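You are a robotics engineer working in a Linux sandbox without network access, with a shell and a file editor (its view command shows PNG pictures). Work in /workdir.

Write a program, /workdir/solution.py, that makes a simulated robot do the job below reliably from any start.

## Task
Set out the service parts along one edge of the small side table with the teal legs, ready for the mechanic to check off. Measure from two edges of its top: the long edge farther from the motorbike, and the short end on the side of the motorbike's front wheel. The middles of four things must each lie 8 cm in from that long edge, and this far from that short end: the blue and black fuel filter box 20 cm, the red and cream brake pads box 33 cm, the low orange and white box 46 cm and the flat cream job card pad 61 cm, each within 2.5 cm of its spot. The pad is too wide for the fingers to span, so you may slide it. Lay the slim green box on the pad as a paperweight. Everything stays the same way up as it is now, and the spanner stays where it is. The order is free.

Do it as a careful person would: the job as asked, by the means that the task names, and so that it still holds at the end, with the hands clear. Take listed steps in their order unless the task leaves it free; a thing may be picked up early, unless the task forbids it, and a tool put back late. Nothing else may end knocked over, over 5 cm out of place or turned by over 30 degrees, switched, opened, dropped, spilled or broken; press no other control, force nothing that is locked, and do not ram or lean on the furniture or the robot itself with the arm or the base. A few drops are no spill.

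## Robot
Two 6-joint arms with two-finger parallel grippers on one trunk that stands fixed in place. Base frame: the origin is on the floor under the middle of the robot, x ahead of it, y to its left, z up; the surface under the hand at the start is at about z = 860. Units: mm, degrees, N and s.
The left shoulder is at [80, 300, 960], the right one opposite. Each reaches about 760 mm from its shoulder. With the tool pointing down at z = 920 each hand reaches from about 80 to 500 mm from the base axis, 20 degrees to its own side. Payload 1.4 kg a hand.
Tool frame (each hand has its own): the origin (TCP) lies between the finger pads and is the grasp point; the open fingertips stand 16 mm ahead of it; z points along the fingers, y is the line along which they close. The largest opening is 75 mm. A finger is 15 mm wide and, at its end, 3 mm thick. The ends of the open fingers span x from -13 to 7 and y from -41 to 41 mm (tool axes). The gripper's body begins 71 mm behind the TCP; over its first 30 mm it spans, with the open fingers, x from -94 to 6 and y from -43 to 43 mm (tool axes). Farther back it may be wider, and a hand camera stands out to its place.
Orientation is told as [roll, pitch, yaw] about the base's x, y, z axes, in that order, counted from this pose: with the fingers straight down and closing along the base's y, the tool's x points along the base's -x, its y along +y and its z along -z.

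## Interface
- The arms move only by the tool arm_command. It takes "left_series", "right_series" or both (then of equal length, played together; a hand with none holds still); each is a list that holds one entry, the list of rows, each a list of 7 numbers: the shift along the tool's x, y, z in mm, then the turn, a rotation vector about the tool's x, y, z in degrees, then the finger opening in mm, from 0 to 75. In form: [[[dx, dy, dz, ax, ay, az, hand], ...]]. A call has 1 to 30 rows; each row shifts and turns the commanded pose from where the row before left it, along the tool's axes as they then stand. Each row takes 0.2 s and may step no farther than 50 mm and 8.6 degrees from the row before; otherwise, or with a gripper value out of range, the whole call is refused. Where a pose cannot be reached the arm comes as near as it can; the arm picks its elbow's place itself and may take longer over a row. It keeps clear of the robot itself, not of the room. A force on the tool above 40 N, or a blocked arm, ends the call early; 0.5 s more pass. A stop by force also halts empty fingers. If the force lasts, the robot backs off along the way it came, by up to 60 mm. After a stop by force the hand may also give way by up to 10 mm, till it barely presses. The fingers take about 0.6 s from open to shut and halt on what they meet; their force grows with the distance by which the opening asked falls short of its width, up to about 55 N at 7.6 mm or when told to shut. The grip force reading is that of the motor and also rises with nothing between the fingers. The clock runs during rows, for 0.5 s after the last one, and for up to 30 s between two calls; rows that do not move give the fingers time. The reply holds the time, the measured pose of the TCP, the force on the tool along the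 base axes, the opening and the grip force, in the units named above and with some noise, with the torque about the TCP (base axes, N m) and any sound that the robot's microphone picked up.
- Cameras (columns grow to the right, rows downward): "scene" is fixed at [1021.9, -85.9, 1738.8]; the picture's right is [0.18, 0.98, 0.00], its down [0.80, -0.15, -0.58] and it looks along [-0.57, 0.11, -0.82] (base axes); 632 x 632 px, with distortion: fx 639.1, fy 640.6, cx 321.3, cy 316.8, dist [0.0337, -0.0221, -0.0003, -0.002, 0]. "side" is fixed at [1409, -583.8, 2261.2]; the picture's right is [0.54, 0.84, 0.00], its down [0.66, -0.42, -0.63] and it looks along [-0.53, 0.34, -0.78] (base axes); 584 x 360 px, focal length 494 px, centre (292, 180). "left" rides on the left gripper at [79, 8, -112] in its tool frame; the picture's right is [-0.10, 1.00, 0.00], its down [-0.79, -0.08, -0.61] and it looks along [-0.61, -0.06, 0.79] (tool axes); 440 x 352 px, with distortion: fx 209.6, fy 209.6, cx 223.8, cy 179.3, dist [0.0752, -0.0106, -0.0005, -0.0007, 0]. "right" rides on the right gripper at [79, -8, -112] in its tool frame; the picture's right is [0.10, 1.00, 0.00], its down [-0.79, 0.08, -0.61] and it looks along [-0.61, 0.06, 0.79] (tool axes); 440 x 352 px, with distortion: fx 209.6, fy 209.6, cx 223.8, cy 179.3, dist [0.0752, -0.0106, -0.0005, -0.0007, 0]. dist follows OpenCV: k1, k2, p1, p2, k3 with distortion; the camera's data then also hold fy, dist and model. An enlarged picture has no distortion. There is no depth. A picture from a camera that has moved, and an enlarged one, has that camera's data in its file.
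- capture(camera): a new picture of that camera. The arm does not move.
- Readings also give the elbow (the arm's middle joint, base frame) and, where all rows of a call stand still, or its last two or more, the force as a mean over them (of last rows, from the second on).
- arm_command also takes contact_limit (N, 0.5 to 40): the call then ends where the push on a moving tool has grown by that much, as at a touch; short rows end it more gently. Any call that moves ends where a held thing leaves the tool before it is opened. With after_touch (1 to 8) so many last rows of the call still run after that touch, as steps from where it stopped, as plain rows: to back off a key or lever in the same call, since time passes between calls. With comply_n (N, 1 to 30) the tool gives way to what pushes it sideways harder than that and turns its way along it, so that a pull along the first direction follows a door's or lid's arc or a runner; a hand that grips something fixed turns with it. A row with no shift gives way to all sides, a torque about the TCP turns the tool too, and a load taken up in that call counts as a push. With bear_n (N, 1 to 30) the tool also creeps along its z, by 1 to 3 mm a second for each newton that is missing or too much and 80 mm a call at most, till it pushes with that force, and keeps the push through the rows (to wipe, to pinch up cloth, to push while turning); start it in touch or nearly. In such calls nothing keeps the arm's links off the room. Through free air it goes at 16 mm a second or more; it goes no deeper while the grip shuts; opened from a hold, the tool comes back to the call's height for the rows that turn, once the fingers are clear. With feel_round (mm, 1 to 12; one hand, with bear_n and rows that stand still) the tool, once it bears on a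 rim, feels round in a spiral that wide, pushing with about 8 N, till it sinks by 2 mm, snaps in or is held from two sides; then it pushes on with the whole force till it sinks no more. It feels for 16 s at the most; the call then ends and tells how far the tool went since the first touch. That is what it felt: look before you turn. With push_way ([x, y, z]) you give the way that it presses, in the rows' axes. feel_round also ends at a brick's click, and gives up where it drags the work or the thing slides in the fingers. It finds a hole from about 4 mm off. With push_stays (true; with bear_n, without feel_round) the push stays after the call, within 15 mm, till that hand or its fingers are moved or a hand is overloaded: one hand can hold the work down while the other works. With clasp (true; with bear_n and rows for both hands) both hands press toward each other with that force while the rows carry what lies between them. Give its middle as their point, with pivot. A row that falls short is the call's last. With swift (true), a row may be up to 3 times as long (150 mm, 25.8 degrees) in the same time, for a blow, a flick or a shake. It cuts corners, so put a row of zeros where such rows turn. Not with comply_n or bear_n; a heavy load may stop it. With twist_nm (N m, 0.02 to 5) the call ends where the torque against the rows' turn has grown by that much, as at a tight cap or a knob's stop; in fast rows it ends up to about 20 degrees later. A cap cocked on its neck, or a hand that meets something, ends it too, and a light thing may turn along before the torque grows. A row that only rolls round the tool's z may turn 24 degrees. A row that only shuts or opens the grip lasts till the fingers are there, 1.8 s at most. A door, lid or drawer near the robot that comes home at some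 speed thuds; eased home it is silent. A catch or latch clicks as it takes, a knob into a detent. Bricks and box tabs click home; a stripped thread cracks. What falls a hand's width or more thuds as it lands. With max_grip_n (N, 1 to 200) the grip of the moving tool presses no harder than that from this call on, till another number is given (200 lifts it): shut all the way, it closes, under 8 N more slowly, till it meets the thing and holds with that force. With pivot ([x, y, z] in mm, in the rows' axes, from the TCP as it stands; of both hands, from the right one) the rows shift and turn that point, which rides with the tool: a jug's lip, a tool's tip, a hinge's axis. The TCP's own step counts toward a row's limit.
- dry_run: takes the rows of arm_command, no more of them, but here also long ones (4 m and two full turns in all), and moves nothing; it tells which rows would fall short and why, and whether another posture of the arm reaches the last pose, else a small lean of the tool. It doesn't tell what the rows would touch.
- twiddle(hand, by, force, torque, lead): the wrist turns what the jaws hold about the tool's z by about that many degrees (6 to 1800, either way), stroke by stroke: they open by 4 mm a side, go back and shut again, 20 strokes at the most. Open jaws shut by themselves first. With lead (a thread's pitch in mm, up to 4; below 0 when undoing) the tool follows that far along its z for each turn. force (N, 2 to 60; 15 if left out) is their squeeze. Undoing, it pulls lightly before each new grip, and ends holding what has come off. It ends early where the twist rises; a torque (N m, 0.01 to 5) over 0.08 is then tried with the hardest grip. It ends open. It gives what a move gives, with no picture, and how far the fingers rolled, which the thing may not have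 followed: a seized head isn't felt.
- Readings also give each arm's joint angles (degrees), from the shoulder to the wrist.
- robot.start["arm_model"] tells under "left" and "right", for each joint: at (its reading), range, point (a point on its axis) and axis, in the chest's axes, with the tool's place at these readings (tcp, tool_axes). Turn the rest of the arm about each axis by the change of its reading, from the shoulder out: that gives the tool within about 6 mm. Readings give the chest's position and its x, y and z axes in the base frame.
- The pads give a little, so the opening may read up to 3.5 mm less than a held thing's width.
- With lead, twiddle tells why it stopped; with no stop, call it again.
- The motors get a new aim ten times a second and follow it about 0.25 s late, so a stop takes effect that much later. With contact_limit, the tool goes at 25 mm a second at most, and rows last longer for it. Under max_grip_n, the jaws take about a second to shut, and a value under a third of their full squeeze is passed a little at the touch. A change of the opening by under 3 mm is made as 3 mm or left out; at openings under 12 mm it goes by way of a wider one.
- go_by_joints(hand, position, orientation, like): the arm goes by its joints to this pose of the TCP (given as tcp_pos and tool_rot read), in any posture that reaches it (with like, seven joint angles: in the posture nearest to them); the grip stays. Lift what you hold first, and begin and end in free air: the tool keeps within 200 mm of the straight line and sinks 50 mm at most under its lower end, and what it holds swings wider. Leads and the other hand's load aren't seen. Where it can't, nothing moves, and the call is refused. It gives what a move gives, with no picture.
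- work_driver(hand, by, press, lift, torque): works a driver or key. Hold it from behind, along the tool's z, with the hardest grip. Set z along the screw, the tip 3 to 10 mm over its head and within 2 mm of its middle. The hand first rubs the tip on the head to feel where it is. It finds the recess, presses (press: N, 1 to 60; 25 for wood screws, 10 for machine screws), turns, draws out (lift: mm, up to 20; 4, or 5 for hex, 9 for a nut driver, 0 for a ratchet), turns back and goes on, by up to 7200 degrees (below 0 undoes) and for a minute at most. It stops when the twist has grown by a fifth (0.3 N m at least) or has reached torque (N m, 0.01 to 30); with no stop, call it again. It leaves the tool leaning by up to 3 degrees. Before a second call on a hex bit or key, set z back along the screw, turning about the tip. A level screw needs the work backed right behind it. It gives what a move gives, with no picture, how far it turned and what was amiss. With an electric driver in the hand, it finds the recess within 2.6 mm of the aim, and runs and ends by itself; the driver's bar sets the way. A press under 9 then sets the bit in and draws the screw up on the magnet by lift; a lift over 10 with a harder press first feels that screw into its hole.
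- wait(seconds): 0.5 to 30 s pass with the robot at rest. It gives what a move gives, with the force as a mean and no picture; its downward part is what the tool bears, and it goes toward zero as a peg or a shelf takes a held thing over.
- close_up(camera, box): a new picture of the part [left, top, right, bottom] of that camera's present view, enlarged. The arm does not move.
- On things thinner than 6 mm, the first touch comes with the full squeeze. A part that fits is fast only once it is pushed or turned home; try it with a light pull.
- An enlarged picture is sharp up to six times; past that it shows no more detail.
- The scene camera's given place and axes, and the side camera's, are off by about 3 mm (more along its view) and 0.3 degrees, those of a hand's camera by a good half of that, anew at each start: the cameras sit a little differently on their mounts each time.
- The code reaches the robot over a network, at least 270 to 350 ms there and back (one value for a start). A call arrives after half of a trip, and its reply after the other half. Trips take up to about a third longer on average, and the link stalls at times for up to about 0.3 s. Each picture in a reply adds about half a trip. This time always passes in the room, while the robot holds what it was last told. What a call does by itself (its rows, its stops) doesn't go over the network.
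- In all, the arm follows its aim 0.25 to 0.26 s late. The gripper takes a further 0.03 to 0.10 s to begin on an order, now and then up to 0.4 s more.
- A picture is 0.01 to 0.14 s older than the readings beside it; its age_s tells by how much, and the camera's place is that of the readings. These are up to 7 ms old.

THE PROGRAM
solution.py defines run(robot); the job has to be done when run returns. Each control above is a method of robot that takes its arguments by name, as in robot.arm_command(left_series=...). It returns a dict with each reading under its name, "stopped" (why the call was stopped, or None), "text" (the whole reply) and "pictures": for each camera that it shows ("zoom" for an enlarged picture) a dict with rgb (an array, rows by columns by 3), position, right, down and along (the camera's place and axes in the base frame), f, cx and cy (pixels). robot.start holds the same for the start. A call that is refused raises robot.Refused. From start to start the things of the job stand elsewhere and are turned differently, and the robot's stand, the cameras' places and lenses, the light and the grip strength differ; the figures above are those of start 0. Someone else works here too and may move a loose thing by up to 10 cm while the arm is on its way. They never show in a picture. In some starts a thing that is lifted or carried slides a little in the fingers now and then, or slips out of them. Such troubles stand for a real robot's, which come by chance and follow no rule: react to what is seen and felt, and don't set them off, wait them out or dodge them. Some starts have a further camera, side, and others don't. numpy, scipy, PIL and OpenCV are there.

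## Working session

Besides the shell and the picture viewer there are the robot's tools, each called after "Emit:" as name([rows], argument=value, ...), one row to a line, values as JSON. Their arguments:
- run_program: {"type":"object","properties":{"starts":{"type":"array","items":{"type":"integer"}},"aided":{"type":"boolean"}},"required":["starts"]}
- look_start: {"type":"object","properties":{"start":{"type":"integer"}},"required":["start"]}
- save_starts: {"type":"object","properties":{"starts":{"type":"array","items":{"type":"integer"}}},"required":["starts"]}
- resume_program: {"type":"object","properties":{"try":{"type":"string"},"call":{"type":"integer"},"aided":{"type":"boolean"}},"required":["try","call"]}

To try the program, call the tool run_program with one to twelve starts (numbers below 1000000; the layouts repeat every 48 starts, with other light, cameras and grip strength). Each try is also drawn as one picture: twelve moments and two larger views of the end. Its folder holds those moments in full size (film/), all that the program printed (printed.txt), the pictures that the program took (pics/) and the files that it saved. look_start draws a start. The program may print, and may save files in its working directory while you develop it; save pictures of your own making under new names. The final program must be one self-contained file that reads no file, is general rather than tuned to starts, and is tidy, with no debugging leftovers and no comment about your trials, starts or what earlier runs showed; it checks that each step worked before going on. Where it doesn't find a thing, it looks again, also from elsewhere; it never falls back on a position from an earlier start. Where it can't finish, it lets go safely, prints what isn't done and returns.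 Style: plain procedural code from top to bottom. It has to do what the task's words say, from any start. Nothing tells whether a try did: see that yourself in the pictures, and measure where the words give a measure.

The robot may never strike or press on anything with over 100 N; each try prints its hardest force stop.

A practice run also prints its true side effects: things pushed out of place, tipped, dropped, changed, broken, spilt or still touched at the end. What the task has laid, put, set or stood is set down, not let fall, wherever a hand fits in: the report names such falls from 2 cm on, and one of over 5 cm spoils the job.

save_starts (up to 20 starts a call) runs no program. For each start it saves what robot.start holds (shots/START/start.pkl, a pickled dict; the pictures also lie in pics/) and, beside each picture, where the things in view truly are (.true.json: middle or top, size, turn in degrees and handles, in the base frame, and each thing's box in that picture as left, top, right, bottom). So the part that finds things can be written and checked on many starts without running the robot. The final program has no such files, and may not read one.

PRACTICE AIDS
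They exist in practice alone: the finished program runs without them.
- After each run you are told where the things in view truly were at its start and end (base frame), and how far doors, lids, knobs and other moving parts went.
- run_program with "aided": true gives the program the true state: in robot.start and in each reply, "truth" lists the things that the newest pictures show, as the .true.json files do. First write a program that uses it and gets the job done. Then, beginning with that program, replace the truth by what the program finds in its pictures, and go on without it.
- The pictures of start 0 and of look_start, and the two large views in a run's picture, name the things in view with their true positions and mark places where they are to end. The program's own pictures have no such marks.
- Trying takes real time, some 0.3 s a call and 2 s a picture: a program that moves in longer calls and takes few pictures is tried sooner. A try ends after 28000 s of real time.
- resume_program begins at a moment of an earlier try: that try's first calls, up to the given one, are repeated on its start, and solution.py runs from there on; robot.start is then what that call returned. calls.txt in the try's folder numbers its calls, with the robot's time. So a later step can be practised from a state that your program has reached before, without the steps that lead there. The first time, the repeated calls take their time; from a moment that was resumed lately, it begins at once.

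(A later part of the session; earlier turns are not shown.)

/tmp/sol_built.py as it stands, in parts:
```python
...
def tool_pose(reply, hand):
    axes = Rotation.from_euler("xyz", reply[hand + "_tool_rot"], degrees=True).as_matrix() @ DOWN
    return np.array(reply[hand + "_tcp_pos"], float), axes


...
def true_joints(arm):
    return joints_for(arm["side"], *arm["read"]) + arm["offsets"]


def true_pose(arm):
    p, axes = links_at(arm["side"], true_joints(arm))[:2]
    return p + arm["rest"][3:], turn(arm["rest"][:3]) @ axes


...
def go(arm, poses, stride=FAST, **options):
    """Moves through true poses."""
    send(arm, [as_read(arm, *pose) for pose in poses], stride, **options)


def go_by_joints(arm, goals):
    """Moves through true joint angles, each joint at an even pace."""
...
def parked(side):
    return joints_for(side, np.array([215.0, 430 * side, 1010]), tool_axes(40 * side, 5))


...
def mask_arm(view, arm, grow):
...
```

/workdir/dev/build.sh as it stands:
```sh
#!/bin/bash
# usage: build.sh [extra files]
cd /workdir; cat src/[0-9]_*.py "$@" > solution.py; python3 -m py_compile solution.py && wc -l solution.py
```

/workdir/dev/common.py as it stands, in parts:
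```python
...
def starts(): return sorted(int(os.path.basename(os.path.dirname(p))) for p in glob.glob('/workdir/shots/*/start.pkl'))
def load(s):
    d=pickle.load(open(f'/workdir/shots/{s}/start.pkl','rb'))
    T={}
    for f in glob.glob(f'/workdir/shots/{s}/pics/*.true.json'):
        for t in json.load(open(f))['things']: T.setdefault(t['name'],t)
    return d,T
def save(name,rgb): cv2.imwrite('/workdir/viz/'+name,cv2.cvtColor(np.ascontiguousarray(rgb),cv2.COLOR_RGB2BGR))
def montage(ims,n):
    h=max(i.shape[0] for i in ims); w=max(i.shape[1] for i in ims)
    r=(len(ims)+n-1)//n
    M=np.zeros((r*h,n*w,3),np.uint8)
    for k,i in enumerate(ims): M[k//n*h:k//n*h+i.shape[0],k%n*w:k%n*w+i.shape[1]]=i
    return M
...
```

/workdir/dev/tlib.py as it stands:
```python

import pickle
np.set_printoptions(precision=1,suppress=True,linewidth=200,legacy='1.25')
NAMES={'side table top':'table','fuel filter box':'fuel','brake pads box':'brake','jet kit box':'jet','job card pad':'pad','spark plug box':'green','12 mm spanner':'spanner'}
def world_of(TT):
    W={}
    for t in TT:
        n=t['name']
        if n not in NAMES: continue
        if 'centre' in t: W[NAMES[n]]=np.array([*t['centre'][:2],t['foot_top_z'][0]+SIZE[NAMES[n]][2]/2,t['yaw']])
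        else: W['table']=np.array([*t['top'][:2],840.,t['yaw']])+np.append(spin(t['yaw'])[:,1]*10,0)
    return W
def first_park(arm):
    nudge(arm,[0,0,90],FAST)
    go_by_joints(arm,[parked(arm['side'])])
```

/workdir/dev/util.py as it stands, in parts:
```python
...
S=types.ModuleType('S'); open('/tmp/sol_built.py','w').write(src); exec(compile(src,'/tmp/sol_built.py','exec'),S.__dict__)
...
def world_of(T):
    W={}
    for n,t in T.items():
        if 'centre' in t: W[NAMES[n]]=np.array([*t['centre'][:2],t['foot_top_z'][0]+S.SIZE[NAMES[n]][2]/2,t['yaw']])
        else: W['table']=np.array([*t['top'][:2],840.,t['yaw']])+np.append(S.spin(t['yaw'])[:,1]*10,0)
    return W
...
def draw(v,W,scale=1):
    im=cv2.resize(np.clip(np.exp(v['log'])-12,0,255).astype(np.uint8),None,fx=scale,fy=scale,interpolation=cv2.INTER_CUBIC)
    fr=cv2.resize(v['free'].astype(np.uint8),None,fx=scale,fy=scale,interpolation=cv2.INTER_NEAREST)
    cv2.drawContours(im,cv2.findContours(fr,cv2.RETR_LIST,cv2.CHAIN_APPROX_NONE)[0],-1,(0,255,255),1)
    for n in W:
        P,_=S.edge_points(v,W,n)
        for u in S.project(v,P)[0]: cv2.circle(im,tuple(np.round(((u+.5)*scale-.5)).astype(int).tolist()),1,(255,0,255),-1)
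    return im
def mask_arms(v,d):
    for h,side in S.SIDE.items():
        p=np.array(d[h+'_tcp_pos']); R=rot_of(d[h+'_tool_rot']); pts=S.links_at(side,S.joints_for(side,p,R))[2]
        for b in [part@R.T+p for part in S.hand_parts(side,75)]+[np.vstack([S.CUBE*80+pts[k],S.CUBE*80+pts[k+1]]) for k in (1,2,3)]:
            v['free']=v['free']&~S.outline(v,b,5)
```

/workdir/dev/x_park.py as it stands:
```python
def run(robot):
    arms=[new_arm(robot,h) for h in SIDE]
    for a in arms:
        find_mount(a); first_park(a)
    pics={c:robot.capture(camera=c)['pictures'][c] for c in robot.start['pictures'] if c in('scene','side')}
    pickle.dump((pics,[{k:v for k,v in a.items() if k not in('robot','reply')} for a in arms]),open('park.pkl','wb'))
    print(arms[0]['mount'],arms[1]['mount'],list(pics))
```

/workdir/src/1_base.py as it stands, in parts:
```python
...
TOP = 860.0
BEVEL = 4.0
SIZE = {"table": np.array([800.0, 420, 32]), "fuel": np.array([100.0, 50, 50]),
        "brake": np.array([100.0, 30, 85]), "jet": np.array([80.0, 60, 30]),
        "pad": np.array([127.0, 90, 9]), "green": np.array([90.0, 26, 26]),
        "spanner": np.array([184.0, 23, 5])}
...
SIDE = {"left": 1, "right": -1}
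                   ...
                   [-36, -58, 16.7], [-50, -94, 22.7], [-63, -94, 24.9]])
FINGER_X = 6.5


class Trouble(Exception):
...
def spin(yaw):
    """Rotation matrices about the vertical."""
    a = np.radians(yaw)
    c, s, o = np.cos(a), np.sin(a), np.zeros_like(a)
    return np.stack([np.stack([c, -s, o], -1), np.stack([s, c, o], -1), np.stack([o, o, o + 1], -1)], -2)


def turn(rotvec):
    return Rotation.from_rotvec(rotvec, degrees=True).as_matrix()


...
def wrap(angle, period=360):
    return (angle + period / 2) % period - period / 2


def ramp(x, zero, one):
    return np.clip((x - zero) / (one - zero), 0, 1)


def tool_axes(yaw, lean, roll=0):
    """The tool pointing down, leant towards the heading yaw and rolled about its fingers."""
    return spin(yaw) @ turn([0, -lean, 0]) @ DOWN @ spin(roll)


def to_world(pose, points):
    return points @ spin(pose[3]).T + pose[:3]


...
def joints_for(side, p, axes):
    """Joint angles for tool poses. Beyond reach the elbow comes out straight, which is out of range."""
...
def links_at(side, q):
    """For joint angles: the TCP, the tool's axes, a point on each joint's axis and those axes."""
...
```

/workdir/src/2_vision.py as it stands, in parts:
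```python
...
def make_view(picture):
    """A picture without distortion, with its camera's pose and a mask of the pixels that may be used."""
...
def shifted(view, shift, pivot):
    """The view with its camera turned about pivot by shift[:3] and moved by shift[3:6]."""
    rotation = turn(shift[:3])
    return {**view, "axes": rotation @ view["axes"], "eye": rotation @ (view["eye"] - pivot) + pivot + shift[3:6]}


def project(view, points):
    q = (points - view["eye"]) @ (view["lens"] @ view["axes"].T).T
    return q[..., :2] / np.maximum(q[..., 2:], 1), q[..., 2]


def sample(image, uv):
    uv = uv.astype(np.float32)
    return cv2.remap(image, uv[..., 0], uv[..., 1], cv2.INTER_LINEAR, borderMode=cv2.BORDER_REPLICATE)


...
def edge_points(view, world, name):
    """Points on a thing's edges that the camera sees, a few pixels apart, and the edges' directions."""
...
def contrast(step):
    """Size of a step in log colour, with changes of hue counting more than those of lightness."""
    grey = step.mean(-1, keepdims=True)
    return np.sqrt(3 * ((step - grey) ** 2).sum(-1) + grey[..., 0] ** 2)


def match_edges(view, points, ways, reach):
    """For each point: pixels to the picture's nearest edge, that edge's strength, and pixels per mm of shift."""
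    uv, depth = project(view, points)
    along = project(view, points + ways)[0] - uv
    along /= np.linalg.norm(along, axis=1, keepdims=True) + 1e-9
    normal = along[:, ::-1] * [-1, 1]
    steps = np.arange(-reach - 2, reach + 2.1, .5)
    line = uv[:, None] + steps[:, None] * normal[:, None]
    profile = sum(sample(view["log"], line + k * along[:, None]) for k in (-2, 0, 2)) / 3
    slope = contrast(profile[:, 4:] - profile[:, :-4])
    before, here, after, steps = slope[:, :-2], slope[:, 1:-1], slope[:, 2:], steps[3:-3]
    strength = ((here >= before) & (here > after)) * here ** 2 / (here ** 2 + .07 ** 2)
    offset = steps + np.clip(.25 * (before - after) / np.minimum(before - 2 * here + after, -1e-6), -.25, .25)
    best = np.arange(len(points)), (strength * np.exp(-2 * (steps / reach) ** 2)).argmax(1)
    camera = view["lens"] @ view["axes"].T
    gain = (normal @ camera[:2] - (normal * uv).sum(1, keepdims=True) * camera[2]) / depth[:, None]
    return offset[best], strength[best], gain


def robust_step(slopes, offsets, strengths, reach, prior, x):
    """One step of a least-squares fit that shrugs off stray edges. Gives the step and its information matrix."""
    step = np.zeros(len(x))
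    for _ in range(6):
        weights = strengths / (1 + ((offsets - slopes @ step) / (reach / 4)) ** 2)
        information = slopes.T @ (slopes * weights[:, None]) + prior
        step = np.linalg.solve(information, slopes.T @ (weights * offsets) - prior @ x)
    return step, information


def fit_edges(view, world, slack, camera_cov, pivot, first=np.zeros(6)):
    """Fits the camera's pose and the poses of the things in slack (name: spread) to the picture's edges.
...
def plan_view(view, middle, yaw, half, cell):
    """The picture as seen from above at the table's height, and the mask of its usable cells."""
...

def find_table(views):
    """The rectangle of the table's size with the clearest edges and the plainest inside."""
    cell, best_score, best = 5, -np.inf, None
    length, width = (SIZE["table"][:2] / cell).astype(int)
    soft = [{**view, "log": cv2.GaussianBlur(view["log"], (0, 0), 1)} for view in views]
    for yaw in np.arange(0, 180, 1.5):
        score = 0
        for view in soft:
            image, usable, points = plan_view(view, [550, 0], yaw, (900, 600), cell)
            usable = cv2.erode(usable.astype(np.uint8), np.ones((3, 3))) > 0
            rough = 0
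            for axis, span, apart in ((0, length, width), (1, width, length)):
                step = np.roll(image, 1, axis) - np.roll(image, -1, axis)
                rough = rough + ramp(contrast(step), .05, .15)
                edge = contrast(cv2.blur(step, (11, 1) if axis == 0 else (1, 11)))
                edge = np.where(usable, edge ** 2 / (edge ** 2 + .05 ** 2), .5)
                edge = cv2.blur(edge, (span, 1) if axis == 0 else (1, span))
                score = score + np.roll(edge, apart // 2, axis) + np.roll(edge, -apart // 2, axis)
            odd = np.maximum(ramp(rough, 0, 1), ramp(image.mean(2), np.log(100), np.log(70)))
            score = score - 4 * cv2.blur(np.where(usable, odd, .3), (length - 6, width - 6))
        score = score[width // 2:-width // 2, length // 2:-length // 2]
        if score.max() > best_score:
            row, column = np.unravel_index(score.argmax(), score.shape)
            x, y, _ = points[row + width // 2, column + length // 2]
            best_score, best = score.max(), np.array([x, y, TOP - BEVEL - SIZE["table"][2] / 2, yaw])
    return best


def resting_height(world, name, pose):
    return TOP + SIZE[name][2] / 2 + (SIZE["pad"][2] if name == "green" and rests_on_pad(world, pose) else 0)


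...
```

```bash
cd /workdir/dev; python3 -c "
from util import *
for s in starts():
    d,T=load(s)
    o=[]
    for h,side in S.SIDE.items():
        p,R=S.tool_pose(d,h); q=S.joints_for(side,p,R); o.append(q)
        qs=np.linspace(q,S.parked(side),11); P=S.links_at(side,qs)[0]
    if s in(0,17,30) or abs(o[0][1]-26.7)>2 or abs(o[1][1]-26.7)>2: print(s,o,d['left_tcp_pos'],d['right_tcp_pos'])
for x in (300,400,498):
  for lean in (0,10,20,30): print(x,lean,S.joints_for(1,np.array([x,300,985.]),S.tool_axes(0,lean)))
"
```

```text
0 [array([-0.3, 26.7, 93. , 59.7,  0.2,  0.3]), array([-0.2, 26.7, 93.3, 60. , -0.4, -0.2])] [399.7, 298.8, 885.7] [396.9, -302.8, 885.0]
4 [array([ -0.2,   7.9, 118.3,  53.3,  -0.5,   0.3]), array([-0.1, 26.8, 93.3, 59.9,  0.4, -0.3])] [307.6, 298.0, 884.6] [396.7, -299.4, 884.2]
9 [array([  0.2,   7.9, 118.2,  53.8,  -0.4,   0.2]), array([-0.5, 26.7, 93.3, 60. ,  0.5, -0.4])] [306.1, 299.8, 885.2] [397.1, -301.5, 885.3]
12 [array([-0.2, 26.9, 93.2, 59.9,  0.2,  0.3]), array([ -0.3,   8. , 118.4,  53.6,  -0.1,  -0.3])] [397.4, 299.4, 884.5] [305.4, -301.6, 884.3]
13 [array([ -0.1,   7.8, 118.2,  54. ,   0.4,   0.3]), array([-0.2, 26.8, 93.2, 59.9,  0.4, -0.3])] [305.3, 301.1, 885.7] [397.6, -300.2, 884.9]
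17 [array([-0.3, 26.7, 93.4, 59.9,  0.4,  0.2]), array([ 0.2, 51.5, 51. , 76.7, -0.2, -0.2])] [396.7, 299.8, 884.7] [498.1, -299.4, 888.9]
20 [array([ 0.3, 26.7, 93.3, 60.1, -0.5,  0.3]), array([ -0.3,   7.9, 118.3,  53.5,   0.4,  -0.3])] [396.8, 300.7, 885.3] [306.6, -300.3, 884.7]
29 [array([-0.1, 26.5, 92.9, 61.2,  0.4,  0.2]), array([  0.2,   7.9, 118.3,  53.1,  -0.4,   0.1])] [394.1, 300.9, 888.4] [308.0, -300.0, 884.2]
30 [array([59.5, 25. , 96.2, 58.6,  0.5, 59.4]), array([ 0. , 26.8, 93.3, 59.9,  0.4, -0.2])] [203.9, 622.1, 883.8] [397.0, -298.8, 884.5]
33 [array([-0.3, 26.8, 93.2, 59.6,  0.3,  0.2]), array([ -0.3,   8. , 118.4,  53.5,   0.4,  -0.3])] [398.7, 299.5, 884.7] [305.9, -300.2, 884.1]
38 [array([-0.3, 26.6, 93.3, 59.5, -0.3,  0.2]), array([  0.3,   8. , 118.4,  54.2,  -0.5,   0.1])] [398.9, 297.6, 885.5] [303.0, -300.3, 884.5]
300 0 [  0.    2.6 100.9  76.6   0.    0. ]
300 10 [  0.   -6.6 108.8  67.8   0.    0. ]
300 20 [  0. -16. 117.  59.   0.   0.]
300 30 [  0.  -25.5 125.4  50.1   0.    0. ]
400 0 [ 0.  25.4 72.3 82.3  0.   0. ]
400 10 [ 0.  15.3 85.1 69.6  0.   0. ]
400 20 [ 0.   5.9 97.2 57.   0.   0. ]
400 30 [  0.   -3.1 108.8  44.3   0.    0. ]
498 0 [  0.   60.1  13.8 106.1   0.    0. ]
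498 10 [ 0.  42.6 43.8 83.6  0.   0. ]
498 20 [ 0.  28.8 67.  64.1  0.   0. ]
498 30 [ 0.  18.5 84.2 47.3  0.   0. ]
```

```bash
cd /workdir; python3 - <<'E'
p='dev/tlib.py'; s=open(p).read()
s=s[:s.index('def first_park')]+'''def first_park(arm):
    p,axes=true_pose(arm); across=spin(true_joints(arm)[0])[:,1]
    go(arm,[(p+[0,0,25],axes),(p+[0,0,105],turn(-15*across)@axes)])
    go_by_joints(arm,[parked(arm['side'])])
'''
open(p,'w').write(s)
E
dev/build.sh dev/tlib.py dev/x_park.py
```

```text
690 solution.py
```

Emit:
run_program(starts=[3,5,6,8,12,13,17,18,22,26,30,33], aided=true)

```text
start 3: the program ran to its end; ended at 12 s after 8 calls; force stops 0; side effects: none; picture: runs/006_start3/film.png
truly, at the start (base frame, mm): job card pad middle [422.0, -90.0, 864.0], turned -90.0 degrees; side table top top [550.0, 50.0, 860.0], turned 90.0 degrees; jet kit box middle [530.0, 113.0, 875.0], turned -30.0 degrees; spark plug box middle [578.0, 307.0, 873.0], turned -103.0 degrees; fuel filter box middle [629.0, -25.0, 885.0], turned 0.0 degrees; brake pads box middle [578.0, -219.0, 902.0], turned -90.0 degrees; 12 mm spanner middle [710.0, 16.0, 863.0], turned -90.0 degrees
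truly, at the end (base frame, mm): job card pad middle [422.0, -90.0, 864.0], turned -90.0 degrees; side table top top [550.0, 50.0, 860.0], turned 90.0 degrees; jet kit box middle [530.0, 113.0, 875.0], turned -30.0 degrees; spark plug box middle [578.0, 307.0, 873.0], turned -103.0 degrees; fuel filter box middle [629.0, -25.0, 885.0], turned 0.0 degrees; brake pads box middle [578.0, -219.0, 902.0], turned -90.0 degrees
[ 0.9 -2.2  1.1] [ 2.2  0.5 -0.5] ['scene', 'side']

start 5: the program ran to its end; ended at 11 s after 8 calls; force stops 0; side effects: none; picture: runs/006_start5/film.png
truly, at the start (base frame, mm): job card pad middle [408.0, -26.0, 864.0], turned -90.0 degrees; side table top top [550.0, 150.0, 860.0], turned 90.0 degrees; jet kit box middle [491.0, 110.0, 875.0], turned -174.0 degrees; spark plug box middle [630.0, 279.0, 873.0], turned 145.0 degrees; fuel filter box middle [650.0, -187.0, 885.0], turned 0.0 degrees; brake pads box middle [607.0, -94.0, 902.0], turned -90.0 degrees; 12 mm spanner middle [710.0, -19.0, 863.0], turned -90.0 degrees
truly, at the end (base frame, mm): job card pad middle [408.0, -26.0, 864.0], turned -90.0 degrees; side table top top [550.0, 150.0, 860.0], turned 90.0 degrees; jet kit box middle [491.0, 110.0, 875.0], turned -174.0 degrees; spark plug box middle [630.0, 279.0, 873.0], turned 145.0 degrees; fuel filter box middle [650.0, -187.0, 885.0], turned 0.0 degrees; brake pads box middle [607.0, -94.0, 902.0], turned -90.0 degrees
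[ 1.7 -0.3  0.3] [-0.6 -2.2 -1.9] ['scene', 'side']

start 6: the program ran to its end; ended at 12 s after 8 calls; force stops 0; side effects: none; picture: runs/006_start6/film.png
truly, at the start (base frame, mm): job card pad middle [408.0, 86.0, 864.0], turned -90.0 degrees; side table top top [550.0, 50.0, 860.0], turned 90.0 degrees; jet kit box middle [585.0, 41.0, 875.0], turned 60.0 degrees; spark plug box middle [668.0, 193.0, 873.0], turned -88.0 degrees; fuel filter box middle [633.0, -101.0, 885.0], turned 0.0 degrees; brake pads box middle [504.0, -139.0, 902.0], turned -90.0 degrees; 12 mm spanner middle [710.0, -24.0, 863.0], turned -90.0 degrees
truly, at the end (base frame, mm): job card pad middle [408.0, 86.0, 864.0], turned -90.0 degrees; side table top top [550.0, 50.0, 860.0], turned 90.0 degrees; jet kit box middle [585.0, 41.0, 875.0], turned 60.0 degrees; spark plug box middle [668.0, 193.0, 873.0], turned -88.0 degrees; fuel filter box middle [633.0, -101.0, 885.0], turned 0.0 degrees; brake pads box middle [504.0, -139.0, 902.0], turned -90.0 degrees
[-0.1 -0.5 -1.4] [ 1.3  0.1 -3. ] ['scene', 'side']

start 8: the program ran to its end; ended at 12 s after 8 calls; force stops 0; side effects: none; picture: runs/006_start8/film.png
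truly, at the start (base frame, mm): job card pad middle [438.0, -81.0, 864.0], turned -90.0 degrees; side table top top [550.0, 50.0, 860.0], turned 90.0 degrees; jet kit box middle [606.0, 60.0, 875.0], turned -32.0 degrees; spark plug box middle [702.0, 149.0, 873.0], turned -22.0 degrees; fuel filter box middle [606.0, -176.0, 885.0], turned 0.0 degrees; brake pads box middle [531.0, -265.0, 902.0], turned -90.0 degrees; 12 mm spanner middle [710.0, -36.0, 863.0], turned -90.0 degrees
truly, at the end (base frame, mm): job card pad middle [438.0, -81.0, 864.0], turned -90.0 degrees; side table top top [550.0, 50.0, 860.0], turned 90.0 degrees; jet kit box middle [606.0, 60.0, 875.0], turned -32.0 degrees; spark plug box middle [702.0, 149.0, 873.0], turned -22.0 degrees; fuel filter box middle [606.0, -176.0, 885.0], turned 0.0 degrees; brake pads box middle [531.0, -265.0, 902.0], turned -90.0 degrees
[ 0.3 -1.2  0.3] [ 1.   1.5 -2.6] ['scene', 'side']

start 12: the program ran to its end; ended at 11 s after 8 calls; force stops 0; side effects: none; picture: runs/006_start12/film.png
truly, at the start (base frame, mm): job card pad middle [476.0, 53.0, 864.0], turned -90.0 degrees; side table top top [550.0, 50.0, 860.0], turned 90.0 degrees; jet kit box middle [601.0, 14.0, 875.0], turned 112.0 degrees; spark plug box middle [656.0, 279.0, 873.0], turned 7.0 degrees; fuel filter box middle [480.0, -113.0, 885.0], turned 0.0 degrees; brake pads box middle [502.0, -248.0, 902.0], turned -90.0 degrees; 12 mm spanner middle [710.0, 18.0, 863.0], turned -90.0 degrees
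truly, at the end (base frame, mm): job card pad middle [476.0, 53.0, 864.0], turned -90.0 degrees; side table top top [550.0, 50.0, 860.0], turned 90.0 degrees; jet kit box middle [601.0, 14.0, 875.0], turned 112.0 degrees; spark plug box middle [656.0, 279.0, 873.0], turned 7.0 degrees; fuel filter box middle [480.0, -113.0, 885.0], turned 0.0 degrees; brake pads box middle [502.0, -248.0, 902.0], turned -90.0 degrees
[-1.8  0.4  0.7] [-0.9 -0.  -1.8] ['scene', 'side']

start 13: the program ran to its end; ended at 12 s after 8 calls; force stops 0; side effects: none; picture: runs/006_start13/film.png
truly, at the start (base frame, mm): job card pad middle [418.0, 201.0, 864.0], turned -90.0 degrees; side table top top [550.0, 50.0, 860.0], turned 90.0 degrees; jet kit box middle [544.0, 214.0, 875.0], turned -63.0 degrees; spark plug box middle [623.0, 318.0, 873.0], turned 81.0 degrees; fuel filter box middle [514.0, -29.0, 885.0], turned 0.0 degrees; brake pads box middle [605.0, -177.0, 902.0], turned -90.0 degrees; 12 mm spanner middle [710.0, 145.0, 863.0], turned -90.0 degrees
truly, at the end (base frame, mm): job card pad middle [418.0, 201.0, 864.0], turned -90.0 degrees; side table top top [550.0, 50.0, 860.0], turned 90.0 degrees; jet kit box middle [544.0, 214.0, 875.0], turned -63.0 degrees; spark plug box middle [623.0, 318.0, 873.0], turned 81.0 degrees; fuel filter box middle [514.0, -29.0, 885.0], turned 0.0 degrees; brake pads box middle [605.0, -177.0, 902.0], turned -90.0 degrees
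[ 2.   0.6 -2.1] [-2.7  0.   4.1] ['scene', 'side']

start 17: the program ran to its end; ended at 12 s after 8 calls; force stops 0; side effects: none; picture: runs/006_start17/film.png
truly, at the start (base frame, mm): job card pad middle [567.0, 161.0, 864.0], turned -135.0 degrees; side table top top [636.0, 0.0, 860.0], turned 45.0 degrees; jet kit box middle [680.0, -77.0, 875.0], turned -140.0 degrees; spark plug box middle [740.0, 23.0, 873.0], turned -138.0 degrees; fuel filter box middle [468.0, -92.0, 885.0], turned -45.0 degrees; brake pads box middle [431.0, -218.0, 902.0], turned -135.0 degrees; 12 mm spanner middle [721.0, -142.0, 863.0], turned -135.0 degrees
truly, at the end (base frame, mm): job card pad middle [567.0, 161.0, 864.0], turned -135.0 degrees; side table top top [636.0, 0.0, 860.0], turned 45.0 degrees; jet kit box middle [680.0, -77.0, 875.0], turned -140.0 degrees; spark plug box middle [740.0, 23.0, 873.0], turned -138.0 degrees; fuel filter box middle [468.0, -92.0, 885.0], turned -45.0 degrees; brake pads box middle [431.0, -218.0, 902.0], turned -135.0 degrees
[-1.9  0.4  1.1] [ 1.8 -0.7 -4.2] ['scene', 'side']

start 18: the program ran to its end; ended at 12 s after 8 calls; force stops 0; side effects: none; picture: runs/006_start18/film.png
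truly, at the start (base frame, mm): job card pad middle [410.0, -1.0, 864.0], turned -90.0 degrees; side table top top [550.0, 50.0, 860.0], turned 90.0 degrees; jet kit box middle [517.0, 29.0, 875.0], turned -76.0 degrees; spark plug box middle [616.0, 233.0, 873.0], turned -119.0 degrees; fuel filter box middle [630.0, 5.0, 885.0], turned 0.0 degrees; brake pads box middle [685.0, -241.0, 902.0], turned -90.0 degrees; 12 mm spanner middle [710.0, -47.0, 863.0], turned -90.0 degrees
truly, at the end (base frame, mm): job card pad middle [410.0, -1.0, 864.0], turned -90.0 degrees; side table top top [550.0, 50.0, 860.0], turned 90.0 degrees; jet kit box middle [517.0, 29.0, 875.0], turned -76.0 degrees; spark plug box middle [616.0, 233.0, 873.0], turned -119.0 degrees; fuel filter box middle [630.0, 5.0, 885.0], turned 0.0 degrees; brake pads box middle [685.0, -241.0, 902.0], turned -90.0 degrees
[ 1.4 -1.1 -0.8] [ 1.2  1.3 -1.6] ['scene', 'side']

start 22: the program ran to its end; ended at 12 s after 8 calls; force stops 0; side effects: none; picture: runs/006_start22/film.png
truly, at the start (base frame, mm): job card pad middle [384.0, 32.0, 864.0], turned -90.0 degrees; side table top top [500.0, 50.0, 860.0], turned 90.0 degrees; jet kit box middle [535.0, -26.0, 875.0], turned -81.0 degrees; spark plug box middle [463.0, 180.0, 873.0], turned 92.0 degrees; fuel filter box middle [391.0, -210.0, 885.0], turned 0.0 degrees; brake pads box middle [601.0, -240.0, 902.0], turned -90.0 degrees; 12 mm spanner middle [660.0, -94.0, 863.0], turned -90.0 degrees
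truly, at the end (base frame, mm): job card pad middle [384.0, 32.0, 864.0], turned -90.0 degrees; side table top top [500.0, 50.0, 860.0], turned 90.0 degrees; jet kit box middle [535.0, -26.0, 875.0], turned -81.0 degrees; spark plug box middle [463.0, 180.0, 873.0], turned 92.0 degrees; fuel filter box middle [391.0, -210.0, 885.0], turned 0.0 degrees; brake pads box middle [601.0, -240.0, 902.0], turned -90.0 degrees
[ 1.4  1.  -1.8] [-0.4  0.3 -1.3] ['scene', 'side']

start 26: the program ran to its end; ended at 12 s after 8 calls; force stops 0; side effects: none; picture: runs/006_start26/film.png
truly, at the start (base frame, mm): job card pad middle [444.0, -11.0, 864.0], turned -90.0 degrees; side table top top [550.0, 0.0, 860.0], turned 90.0 degrees; jet kit box middle [568.0, 12.0, 875.0], turned 58.0 degrees; spark plug box middle [655.0, 110.0, 873.0], turned 30.0 degrees; fuel filter box middle [602.0, -220.0, 885.0], turned 0.0 degrees; brake pads box middle [519.0, -283.0, 902.0], turned -90.0 degrees; 12 mm spanner middle [710.0, -142.0, 863.0], turned -90.0 degrees
truly, at the end (base frame, mm): job card pad middle [444.0, -11.0, 864.0], turned -90.0 degrees; side table top top [550.0, 0.0, 860.0], turned 90.0 degrees; jet kit box middle [568.0, 12.0, 875.0], turned 58.0 degrees; spark plug box middle [655.0, 110.0, 873.0], turned 30.0 degrees; fuel filter box middle [602.0, -220.0, 885.0], turned 0.0 degrees; brake pads box middle [519.0, -283.0, 902.0], turned -90.0 degrees
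[ 0.1 -0.8  1.7] [-0.3  1.5 -0.4] ['scene', 'side']

start 30: the program ran to its end; ended at 13 s after 8 calls; force stops 0; side effects: none; picture: runs/006_start30/film.png
truly, at the start (base frame, mm): job card pad middle [415.0, 431.0, 864.0], turned -90.0 degrees; side table top top [550.0, 150.0, 860.0], turned 90.0 degrees; jet kit box middle [536.0, 328.0, 875.0], turned 73.0 degrees; spark plug box middle [580.0, 469.0, 873.0], turned 41.0 degrees; fuel filter box middle [582.0, 229.0, 885.0], turned 0.0 degrees; brake pads box middle [595.0, 78.0, 902.0], turned -90.0 degrees
truly, at the end (base frame, mm): job card pad middle [415.0, 431.0, 864.0], turned -90.0 degrees; side table top top [550.0, 150.0, 860.0], turned 90.0 degrees; jet kit box middle [536.0, 328.0, 875.0], turned 73.0 degrees; spark plug box middle [580.0, 469.0, 873.0], turned 41.0 degrees; fuel filter box middle [582.0, 229.0, 885.0], turned 0.0 degrees; brake pads box middle [595.0, 78.0, 902.0], turned -90.0 degrees
[ 1.7 -1.8 -0.6] [-0.8 -1.3 -0.2] ['scene', 'side']

start 33: the program ran to its end; ended at 12 s after 8 calls; force stops 0; side effects: none; picture: runs/006_start33/film.png
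truly, at the start (base frame, mm): job card pad middle [537.0, -47.0, 864.0], turned -90.0 degrees; side table top top [550.0, 0.0, 860.0], turned 90.0 degrees; jet kit box middle [650.0, -70.0, 875.0], turned 95.0 degrees; spark plug box middle [612.0, 116.0, 873.0], turned -63.0 degrees; fuel filter box middle [490.0, -254.0, 885.0], turned 0.0 degrees; brake pads box middle [712.0, -328.0, 902.0], turned -90.0 degrees; 12 mm spanner middle [710.0, -122.0, 863.0], turned -90.0 degrees
truly, at the end (base frame, mm): job card pad middle [537.0, -47.0, 864.0], turned -90.0 degrees; side table top top [550.0, 0.0, 860.0], turned 90.0 degrees; jet kit box middle [650.0, -70.0, 875.0], turned 95.0 degrees; spark plug box middle [612.0, 116.0, 873.0], turned -63.0 degrees; fuel filter box middle [490.0, -254.0, 885.0], turned 0.0 degrees; brake pads box middle [712.0, -328.0, 902.0], turned -90.0 degrees
[ 0.4 -0.7  0.3] [-0.2 -2.2  2. ] ['scene', 'side']
```

```bash
cd /workdir/dev; cat >> util.py <<'E'
def parked_starts(): return sorted({int(p.split('start')[-1].split('/')[0]) for p in glob.glob('/workdir/runs/*/park.pkl')})
def load_parked(s,cam):
    pics,arms=pickle.load(open(sorted(glob.glob(f'/workdir/runs/*_start{s}/park.pkl'))[-1],'rb'))
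    v=S.make_view(pics[cam])
    for a in arms: S.mask_arm(v,a,5)
    return v
E
python3 -c "
from util import *
ims=[cv2.resize(draw(load_parked(s,'scene'),{}),None,fx=.7,fy=.7,interpolation=cv2.INTER_AREA) for s in parked_starts()]
save('a.png',montage(ims,4))
"
```

```text
(no output)
```

View /workdir/viz/a.png

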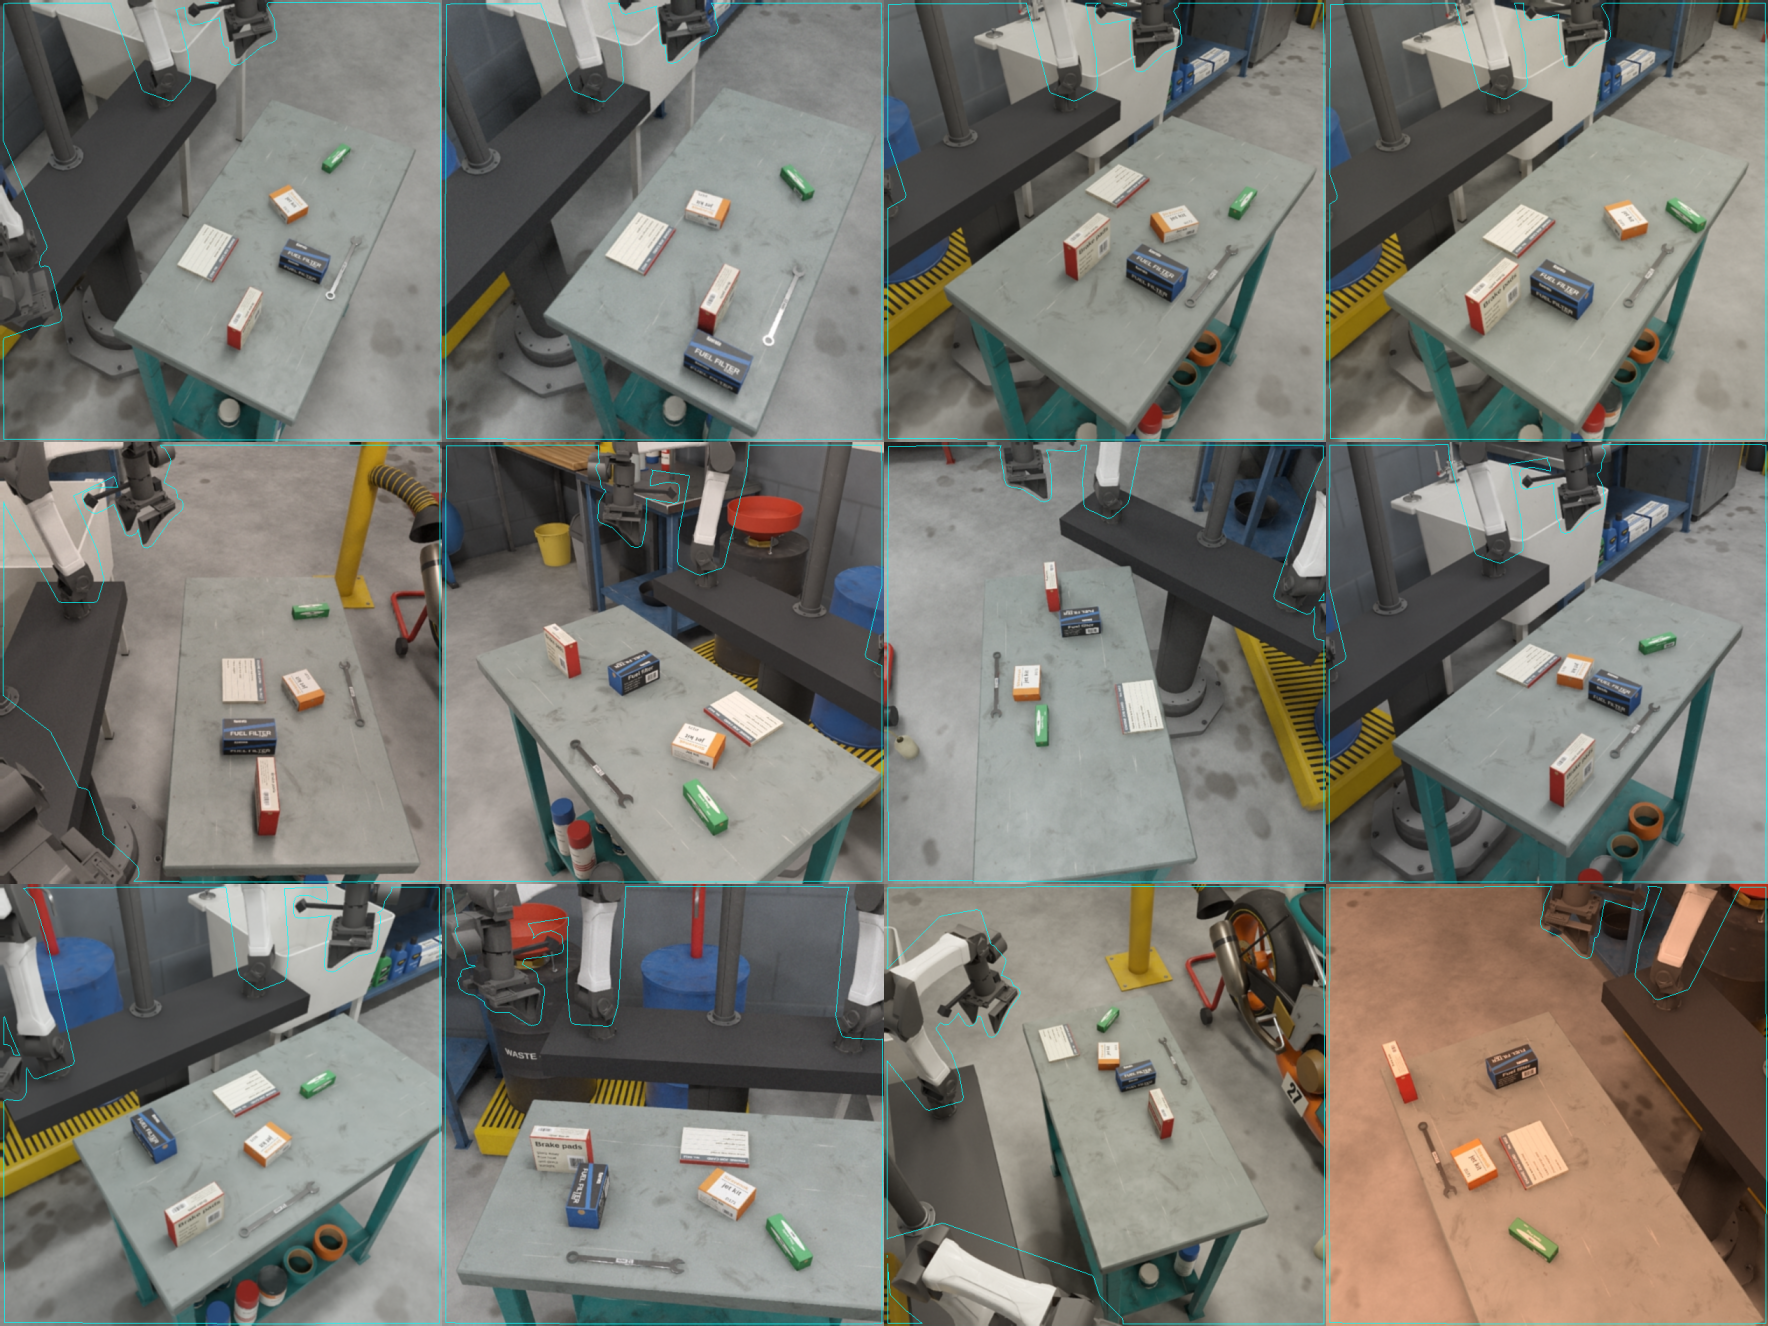

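```bash
cd /workdir; python3 - <<'E'
p='src/2_vision.py'; s=open(p).read()
a=s.index('def find_table'); b=s.index('def resting_height')
s=s[:a]+'''def table_guesses(view):
    """Some rectangles of the table's size that have clear edges and a plain inside."""
    cell, found = 5, []
    length, width = (SIZE["table"][:2] / cell).astype(int)
    view = {**view, "log": cv2.GaussianBlur(view["log"], (0, 0), .8)}
    for yaw in np.arange(0, 180, 1.5):
        image, usable, points = plan_view(view, [550, 0], yaw, (900, 600), cell)
        usable = cv2.erode(usable.astype(np.uint8), np.ones((3, 3))) > 0
        score, rough = 0, 0
        for axis, span, apart in ((0, length, width), (1, width, length)):
            step = np.roll(image, 1, axis) - np.roll(image, -1, axis)
            rough = rough + ramp(contrast(step), .05, .15)
            edge = contrast(cv2.blur(step, (15, 1) if axis == 0 else (1, 15)))
            edge = np.where(usable, edge ** 2 / (edge ** 2 + .04 ** 2), .45)
            edge = cv2.blur(edge, (span, 1) if axis == 0 else (1, span))
            score = score + np.roll(edge, apart // 2, axis) + np.roll(edge, -apart // 2, axis)
        odd = np.maximum(ramp(rough, 0, 1), ramp(image.mean(2), np.log(90), np.log(60)))
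        score = score - 2 * cv2.blur(np.where(usable, odd, .4), (length - 6, width - 6))
        score[np.linalg.norm(points[..., :2] - [550, 0], axis=2) > 400] = -9
        for row, column in np.argwhere((score == cv2.dilate(score, np.ones((9, 9)))) & (score > score.max() - .4)):
            found.append((score[row, column], [*points[row, column, :2], TOP - BEVEL - SIZE["table"][2] / 2, yaw]))
    guesses = []
    for _, pose in sorted(found, reverse=True)[:400]:
        pose = np.array(pose)
        if all(np.linalg.norm((pose - other)[:2]) > 30 or abs(wrap(pose[3] - other[3], 180)) > 4 for other in guesses):
            guesses.append(pose)
    return guesses[:12]


def fit_table(view, pose):
    """Gives how well the picture bears the table's edges out, its fitted pose and the view set true by it."""
    shift, _, world, quality = fit_edges(view, {"table": pose}, {"table": 20.0}, ROOM_CAMERA, view["eye"])
    count, share = quality["table"]
    return (share - .3) * np.sqrt(count), world["table"], shifted(view, shift, view["eye"])


def find_table(view):
    """The table's pose, or None where no rectangle fits."""
    pose = max((fit_table(view, guess) for guess in table_guesses(view)), key=lambda fit: fit[0])[1]
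    nearby = [np.append(to_world(pose, np.array([a, b, 0])), pose[3]) for a in (-20, 0, 20) for b in (-15, 0, 15)]
    score, pose, _ = max((fit_table(view, guess) for guess in nearby), key=lambda fit: fit[0])
    return score, pose


'''+s[b:]
open(p,'w').write(s)
p='src/1_base.py'; s=open(p).read()
s=s.replace("FINGER_X = 6.5\n","FINGER_X = 6.5\nROOM_CAMERA = np.diag([.25, .25, .25, 3, 3, 3]) ** 2\n")
open(p,'w').write(s)
E
cat > dev/t9.py <<'E'
from util import *
cam=sys.argv[1]; t0=time.time(); Sc=[]
V=[(f'p{s}',s,load_parked(s,cam)) for s in parked_starts()]
for s in starts():
    d,T=load(s); v=S.make_view(d['pictures'][cam]); mask_arms(v,d); V.append((f'u{s}',s,v))
for tag,s,v in V:
    W=world_of(load(s)[1])
    sc,tb=S.find_table(v); e=tb-W['table']; e[3]=S.wrap(e[3],180); ref=S.fit_table(v,W['table'])
    G=S.table_guesses(v); rank=[k for k,g in enumerate(G) if np.linalg.norm((g-W['table'])[:2])<30 and abs(S.wrap(g[3]-W['table'][3],180))<4]
    if np.abs(e).max()>8 or sc<4 or rank[:1]!=[0]: print(tag,e[[0,1,3]],round(sc,1),'ref',round(ref[0],1),(ref[1]-W['table'])[:2],'rank',rank,flush=True)
    Sc.append(sc)
print(np.percentile(Sc,[0,10,50]),time.time()-t0)
E
cd dev; export OMP_NUM_THREADS=1 OPENBLAS_NUM_THREADS=1; (python3 t9.py side > side.txt &) ; python3 t9.py scene; sleep 5; cat side.txt
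```

```text
p3 [-12.7  -0.5  -0.4] 7.4 ref 7.4 [-13.2  -0.6] rank [0]
p5 [ 186.9 -200.6  -89.9] 2.9 ref 8.9 [-5.2 -0.2] rank [0]
p8 [  9.1 -16.2   0.1] 6.0 ref 11.7 [-1.1  0.4] rank [0]
p13 [  5.5 -13.8   0. ] 9.6 ref 11.7 [3.2 1.3] rank [0]
p33 [ -6.2 -11.5   0.1] 7.5 ref 7.5 [ -5.7 -12.3] rank [0]
u0 [-19.2  -2.   -0.3] 3.9 ref 8.6 [7.3 6.3] rank [0]
u1 [ 6.5 13.3 -0.5] 9.4 ref 1.9 [-7.7  1.9] rank [0]
u3 [-3.3 11.9  0.1] 6.5 ref 5.3 [-10.5  11.5] rank [0]
u5 [-10.7   5.1   0.2] 4.5 ref 7.0 [-5.8 -0.9] rank [0]
u7 [ 27.7 -10.4   0.3] 4.9 ref 9.6 [ 4.9 -8.2] rank [0]
u8 [11.8  0.7  0.2] 6.1 ref 9.9 [-1.7  0.3] rank [0]
u11 [-27.9   1.5   0. ] 4.8 ref 4.9 [17.6  0.2] rank [0]
u13 [  5.8 -13.3   0.1] 8.9 ref 11.3 [3.1 1.1] rank [0]
u20 [-14.5  -3.2  -0.1] 5.9 ref 7.5 [-14.8   6.3] rank [0]
u26 [ 3.6  5.  -0.1] 10.9 ref 10.9 [3.5 4.7] rank [1]
u27 [ -0.4 -15.    0.1] 3.5 ref 2.7 [-7.   3.5] rank [0]
u28 [ 3.4 12.  -0.1] 9.4 ref 9.4 [ 3.4 11.5] rank [0, 2]
u29 [  1.2 -15.1  -0. ] 6.5 ref 9.0 [ 1.2 -0.7] rank [0]
u32 [-1.  10.9 -0. ] 6.0 ref 4.2 [-0.6  4.6] rank [0, 2]
u33 [-7.8 -7.2  0.1] 6.2 ref 6.0 [-7.9 -5.5] rank [1]
u35 [2.6 9.  0.1] 10.0 ref 10.0 [2.5 8.6] rank [0]
[2.9 4.9 9. ] 453.1147449016571
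p18 [29.5  8.6  0.2] 4.6 ref 9.2 [4.8 7.3] rank [0]
p22 [ 2.5 13.2 -0.1] 8.1 ref 8.0 [2.4 9.7] rank [0]
p26 [11.5 -7.   0.2] 8.4 ref 7.3 [9.6 7.4] rank [0]
u3 [-8.8 -3.  -0. ] 7.1 ref 6.7 [-6.  -3.8] rank [0]
u7 [ 321.6 -309.1  -46.4] -0.8 ref 4.8 [-1.9 -5.3] rank []
u14 [144.  201.3 -87.3] -0.0 ref 1.6 [ 0.9 -2.4] rank []
u20 [ 0.1 -8.   0.1] 5.9 ref 5.9 [-0.6 -7.4] rank [0]
u21 [12.8 -1.  -0.1] 5.9 ref 5.9 [ 7.1 -0.6] rank [0]
u22 [ 0.6 12.  -0.1] 7.2 ref 7.2 [-0.1  8.3] rank [0]
u25 [-4.9 -2.3  0. ] 4.5 ref 4.5 [-4.6 -2.2] rank [1]
u26 [12.  -7.   0.2] 7.8 ref 6.6 [9.5 7.7] rank [0]
u27 [ 275.9 -315.6  -58.5] -2.1 ref 2.0 [2.5 1.6] rank []
u28 [-0.2  0.5 -0.1] 2.9 ref 2.9 [-1.3 -0.5] rank [2]
u32 [ 3.8  9.  -0. ] 9.2 ref 9.2 [3.7 8.5] rank [0]
u38 [0.4 8.3 0.1] 5.0 ref 4.8 [-1.8  0.3] rank [0]
u39 [  54.2 -457.3   87. ] -1.7 ref 2.4 [2.7 2.5] rank []
[-2.1  4.5  7.2] 451.74927616119385
```

```bash
cd /workdir; python3 - <<'E'
p='src/2_vision.py'; s=open(p).read()
a=s.index('def match_edges'); b=s.index('def robust_step')
s=s[:a]+'''def edge_slopes(view, points, ways, reach, run):
    """For each point: the contrast across its edge at every half pixel within reach, and pixels per mm of shift."""
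    uv, depth = project(view, points)
    along = project(view, points + ways)[0] - uv
    along /= np.linalg.norm(along, axis=1, keepdims=True) + 1e-9
    normal = along[:, ::-1] * [-1, 1]
    line = uv[:, None] + np.arange(-reach - 1, reach + 1.1, .5)[:, None] * normal[:, None]
    profile = np.mean([sample(view["log"], line + k * along[:, None]) for k in range(-run, run + 1, 2)], 0)
    camera = view["lens"] @ view["axes"].T
    gain = (normal @ camera[:2] - (normal * uv).sum(1, keepdims=True) * camera[2]) / depth[:, None]
    return contrast(profile[:, 4:] - profile[:, :-4]), gain


def match_edges(view, points, ways, reach):
    """For each point: pixels to the picture's nearest edge, that edge's strength, and pixels per mm of shift."""
    slope, gain = edge_slopes(view, points, ways, reach + 1, 2)
    before, here, after, steps = slope[:, :-2], slope[:, 1:-1], slope[:, 2:], np.arange(-reach - .5, reach + 1, .5)
    strength = ((here >= before) & (here > after)) * here ** 2 / (here ** 2 + .07 ** 2)
    offset = steps + np.clip(.25 * (before - after) / np.minimum(before - 2 * here + after, -1e-6), -.25, .25)
    best = np.arange(len(points)), (strength * np.exp(-2 * (steps / reach) ** 2)).argmax(1)
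    return offset[best], strength[best], gain


'''+s[b:]
a=s.index('def fit_table'); b=s.index('def resting_height')
s=s[:a]+'''def fit_table(view, pose):
    """Gives how well the picture bears the table's edges out at the best pose near this one, and that pose."""
    points, ways = edge_points(view, {"table": pose}, "table")
    if len(points) < 50:
        return 0, pose
    slope, gain = edge_slopes(view, points, ways, 30, 10)
    peaks = (slope == cv2.dilate(slope, np.ones((1, 7)))) * slope ** 2 / (slope ** 2 + .04 ** 2)
    peaks = cv2.filter2D(peaks, -1, np.array([[.1, .4, .8, 1, .8, .4, .1]]))
    peaks -= peaks.mean(1, keepdims=True)
    gain = np.column_stack([gain[:, :2], np.radians(np.cross(points - pose[:3], gain)[:, 2])])
    shifts = np.stack(np.meshgrid(*[np.arange(-27, 28, 1.5)] * 2, np.arange(-1.5, 1.6, .3)), -1).reshape(-1, 3)
    columns = np.clip(60.5 + 2 * shifts @ gain.T, 0, 120).astype(int)
    scores = peaks[np.arange(len(points)), columns].sum(1) / np.sqrt(len(points))
    return scores.max(), pose + np.insert(shifts[scores.argmax()], 2, 0)


def find_table(view):
    """The table's pose, or None where no rectangle fits."""
    pose = max((fit_table(view, guess) for guess in table_guesses(view)), key=lambda fit: fit[0])[1]
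    return fit_table(view, pose)


'''+s[b:]
open(p,'w').write(s)
E
cd dev; export OMP_NUM_THREADS=1 OPENBLAS_NUM_THREADS=1; sed -i 's/rank\[:1\]!=\[0\]/rank[:1]!=[0] or sc<6/; s/G=S.table_guesses(v); //; s/sc,tb=S.find_table(v);/G=S.table_guesses(v); F=sorted([S.fit_table(v,g) for g in G],key=lambda f:-f[0]); sc,tb=S.fit_table(v,F[0][1]); sec=max([f[0] for f in F if np.linalg.norm((f[1]-tb)[:2])>40]+[0]);/; s/,rank,flush/,rank,"2nd",round(sec,1),flush/' t9.py; (python3 t9.py side > side.txt &) ; python3 t9.py scene; sleep 8; cat side.txt
```

```text
u1 [ 8.5  1.5 -0.6] 9.4 ref 10.4 [7.5 1.5] rank [0] 2nd 2.7
u11 [-8.5  3.5  0. ] 8.2 ref 9.1 [-7.5  0. ] rank [0] 2nd 6.2
u16 [ 7.  14.5 -0.3] 9.3 ref 8.6 [ 6. 15.] rank [0] 2nd 7.7
u24 [-8.5  4.5  0. ] 9.8 ref 8.1 [-9.   1.5] rank [0] 2nd 2.4
u26 [  4.9 -59.8  -0.3] 11.2 ref 12.4 [6.  1.5] rank [1] 2nd 11.5
u32 [-0.5 10.5  0. ] 7.7 ref 8.5 [ 0.  10.5] rank [0, 2] 2nd 3.3
u33 [ -3.2 170.7   0. ] 4.2 ref 5.8 [1.5 4.5] rank [1] 2nd 6.1
u37 [13.5  2.   0. ] 8.7 ref 8.7 [13.5  1.5] rank [0] 2nd 7.4
[4.2 8.2 9.8] 305.38025879859924
u2 [2.3 0.9 0.3] 5.6 ref 5.5 [1.5 1.5] rank [0] 2nd 3.4
u7 [ 273.1 -363.   -39.3] 1.5 ref 6.6 [-7.5 -1.5] rank [] 2nd 1.3
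u14 [  57.1 -157.3  -89.7] 2.2 ref 5.1 [4.5 0. ] rank [] 2nd 2.2
u21 [10.  -2.  -0.3] 7.0 ref 7.3 [ 9. -3.] rank [0] 2nd 3.1
u25 [-3.  0.  0.] 6.6 ref 6.3 [-3.  0.] rank [1] 2nd 3.6
u27 [ 283.2 -330.2  -63. ] 1.2 ref 5.5 [3. 0.] rank [] 2nd 1.3
u28 [ 0. -5.  0.] 5.4 ref 5.6 [ 0. -3.] rank [2] 2nd 2.4
u34 [0.  2.5 0. ] 5.6 ref 5.5 [0.  1.5] rank [0] 2nd 4.3
u39 [  60.2 -453.7   87.3] 1.7 ref 5.0 [1.5 0. ] rank [] 2nd 1.4
[1.2 5.6 8.3] 274.4164984226227
```

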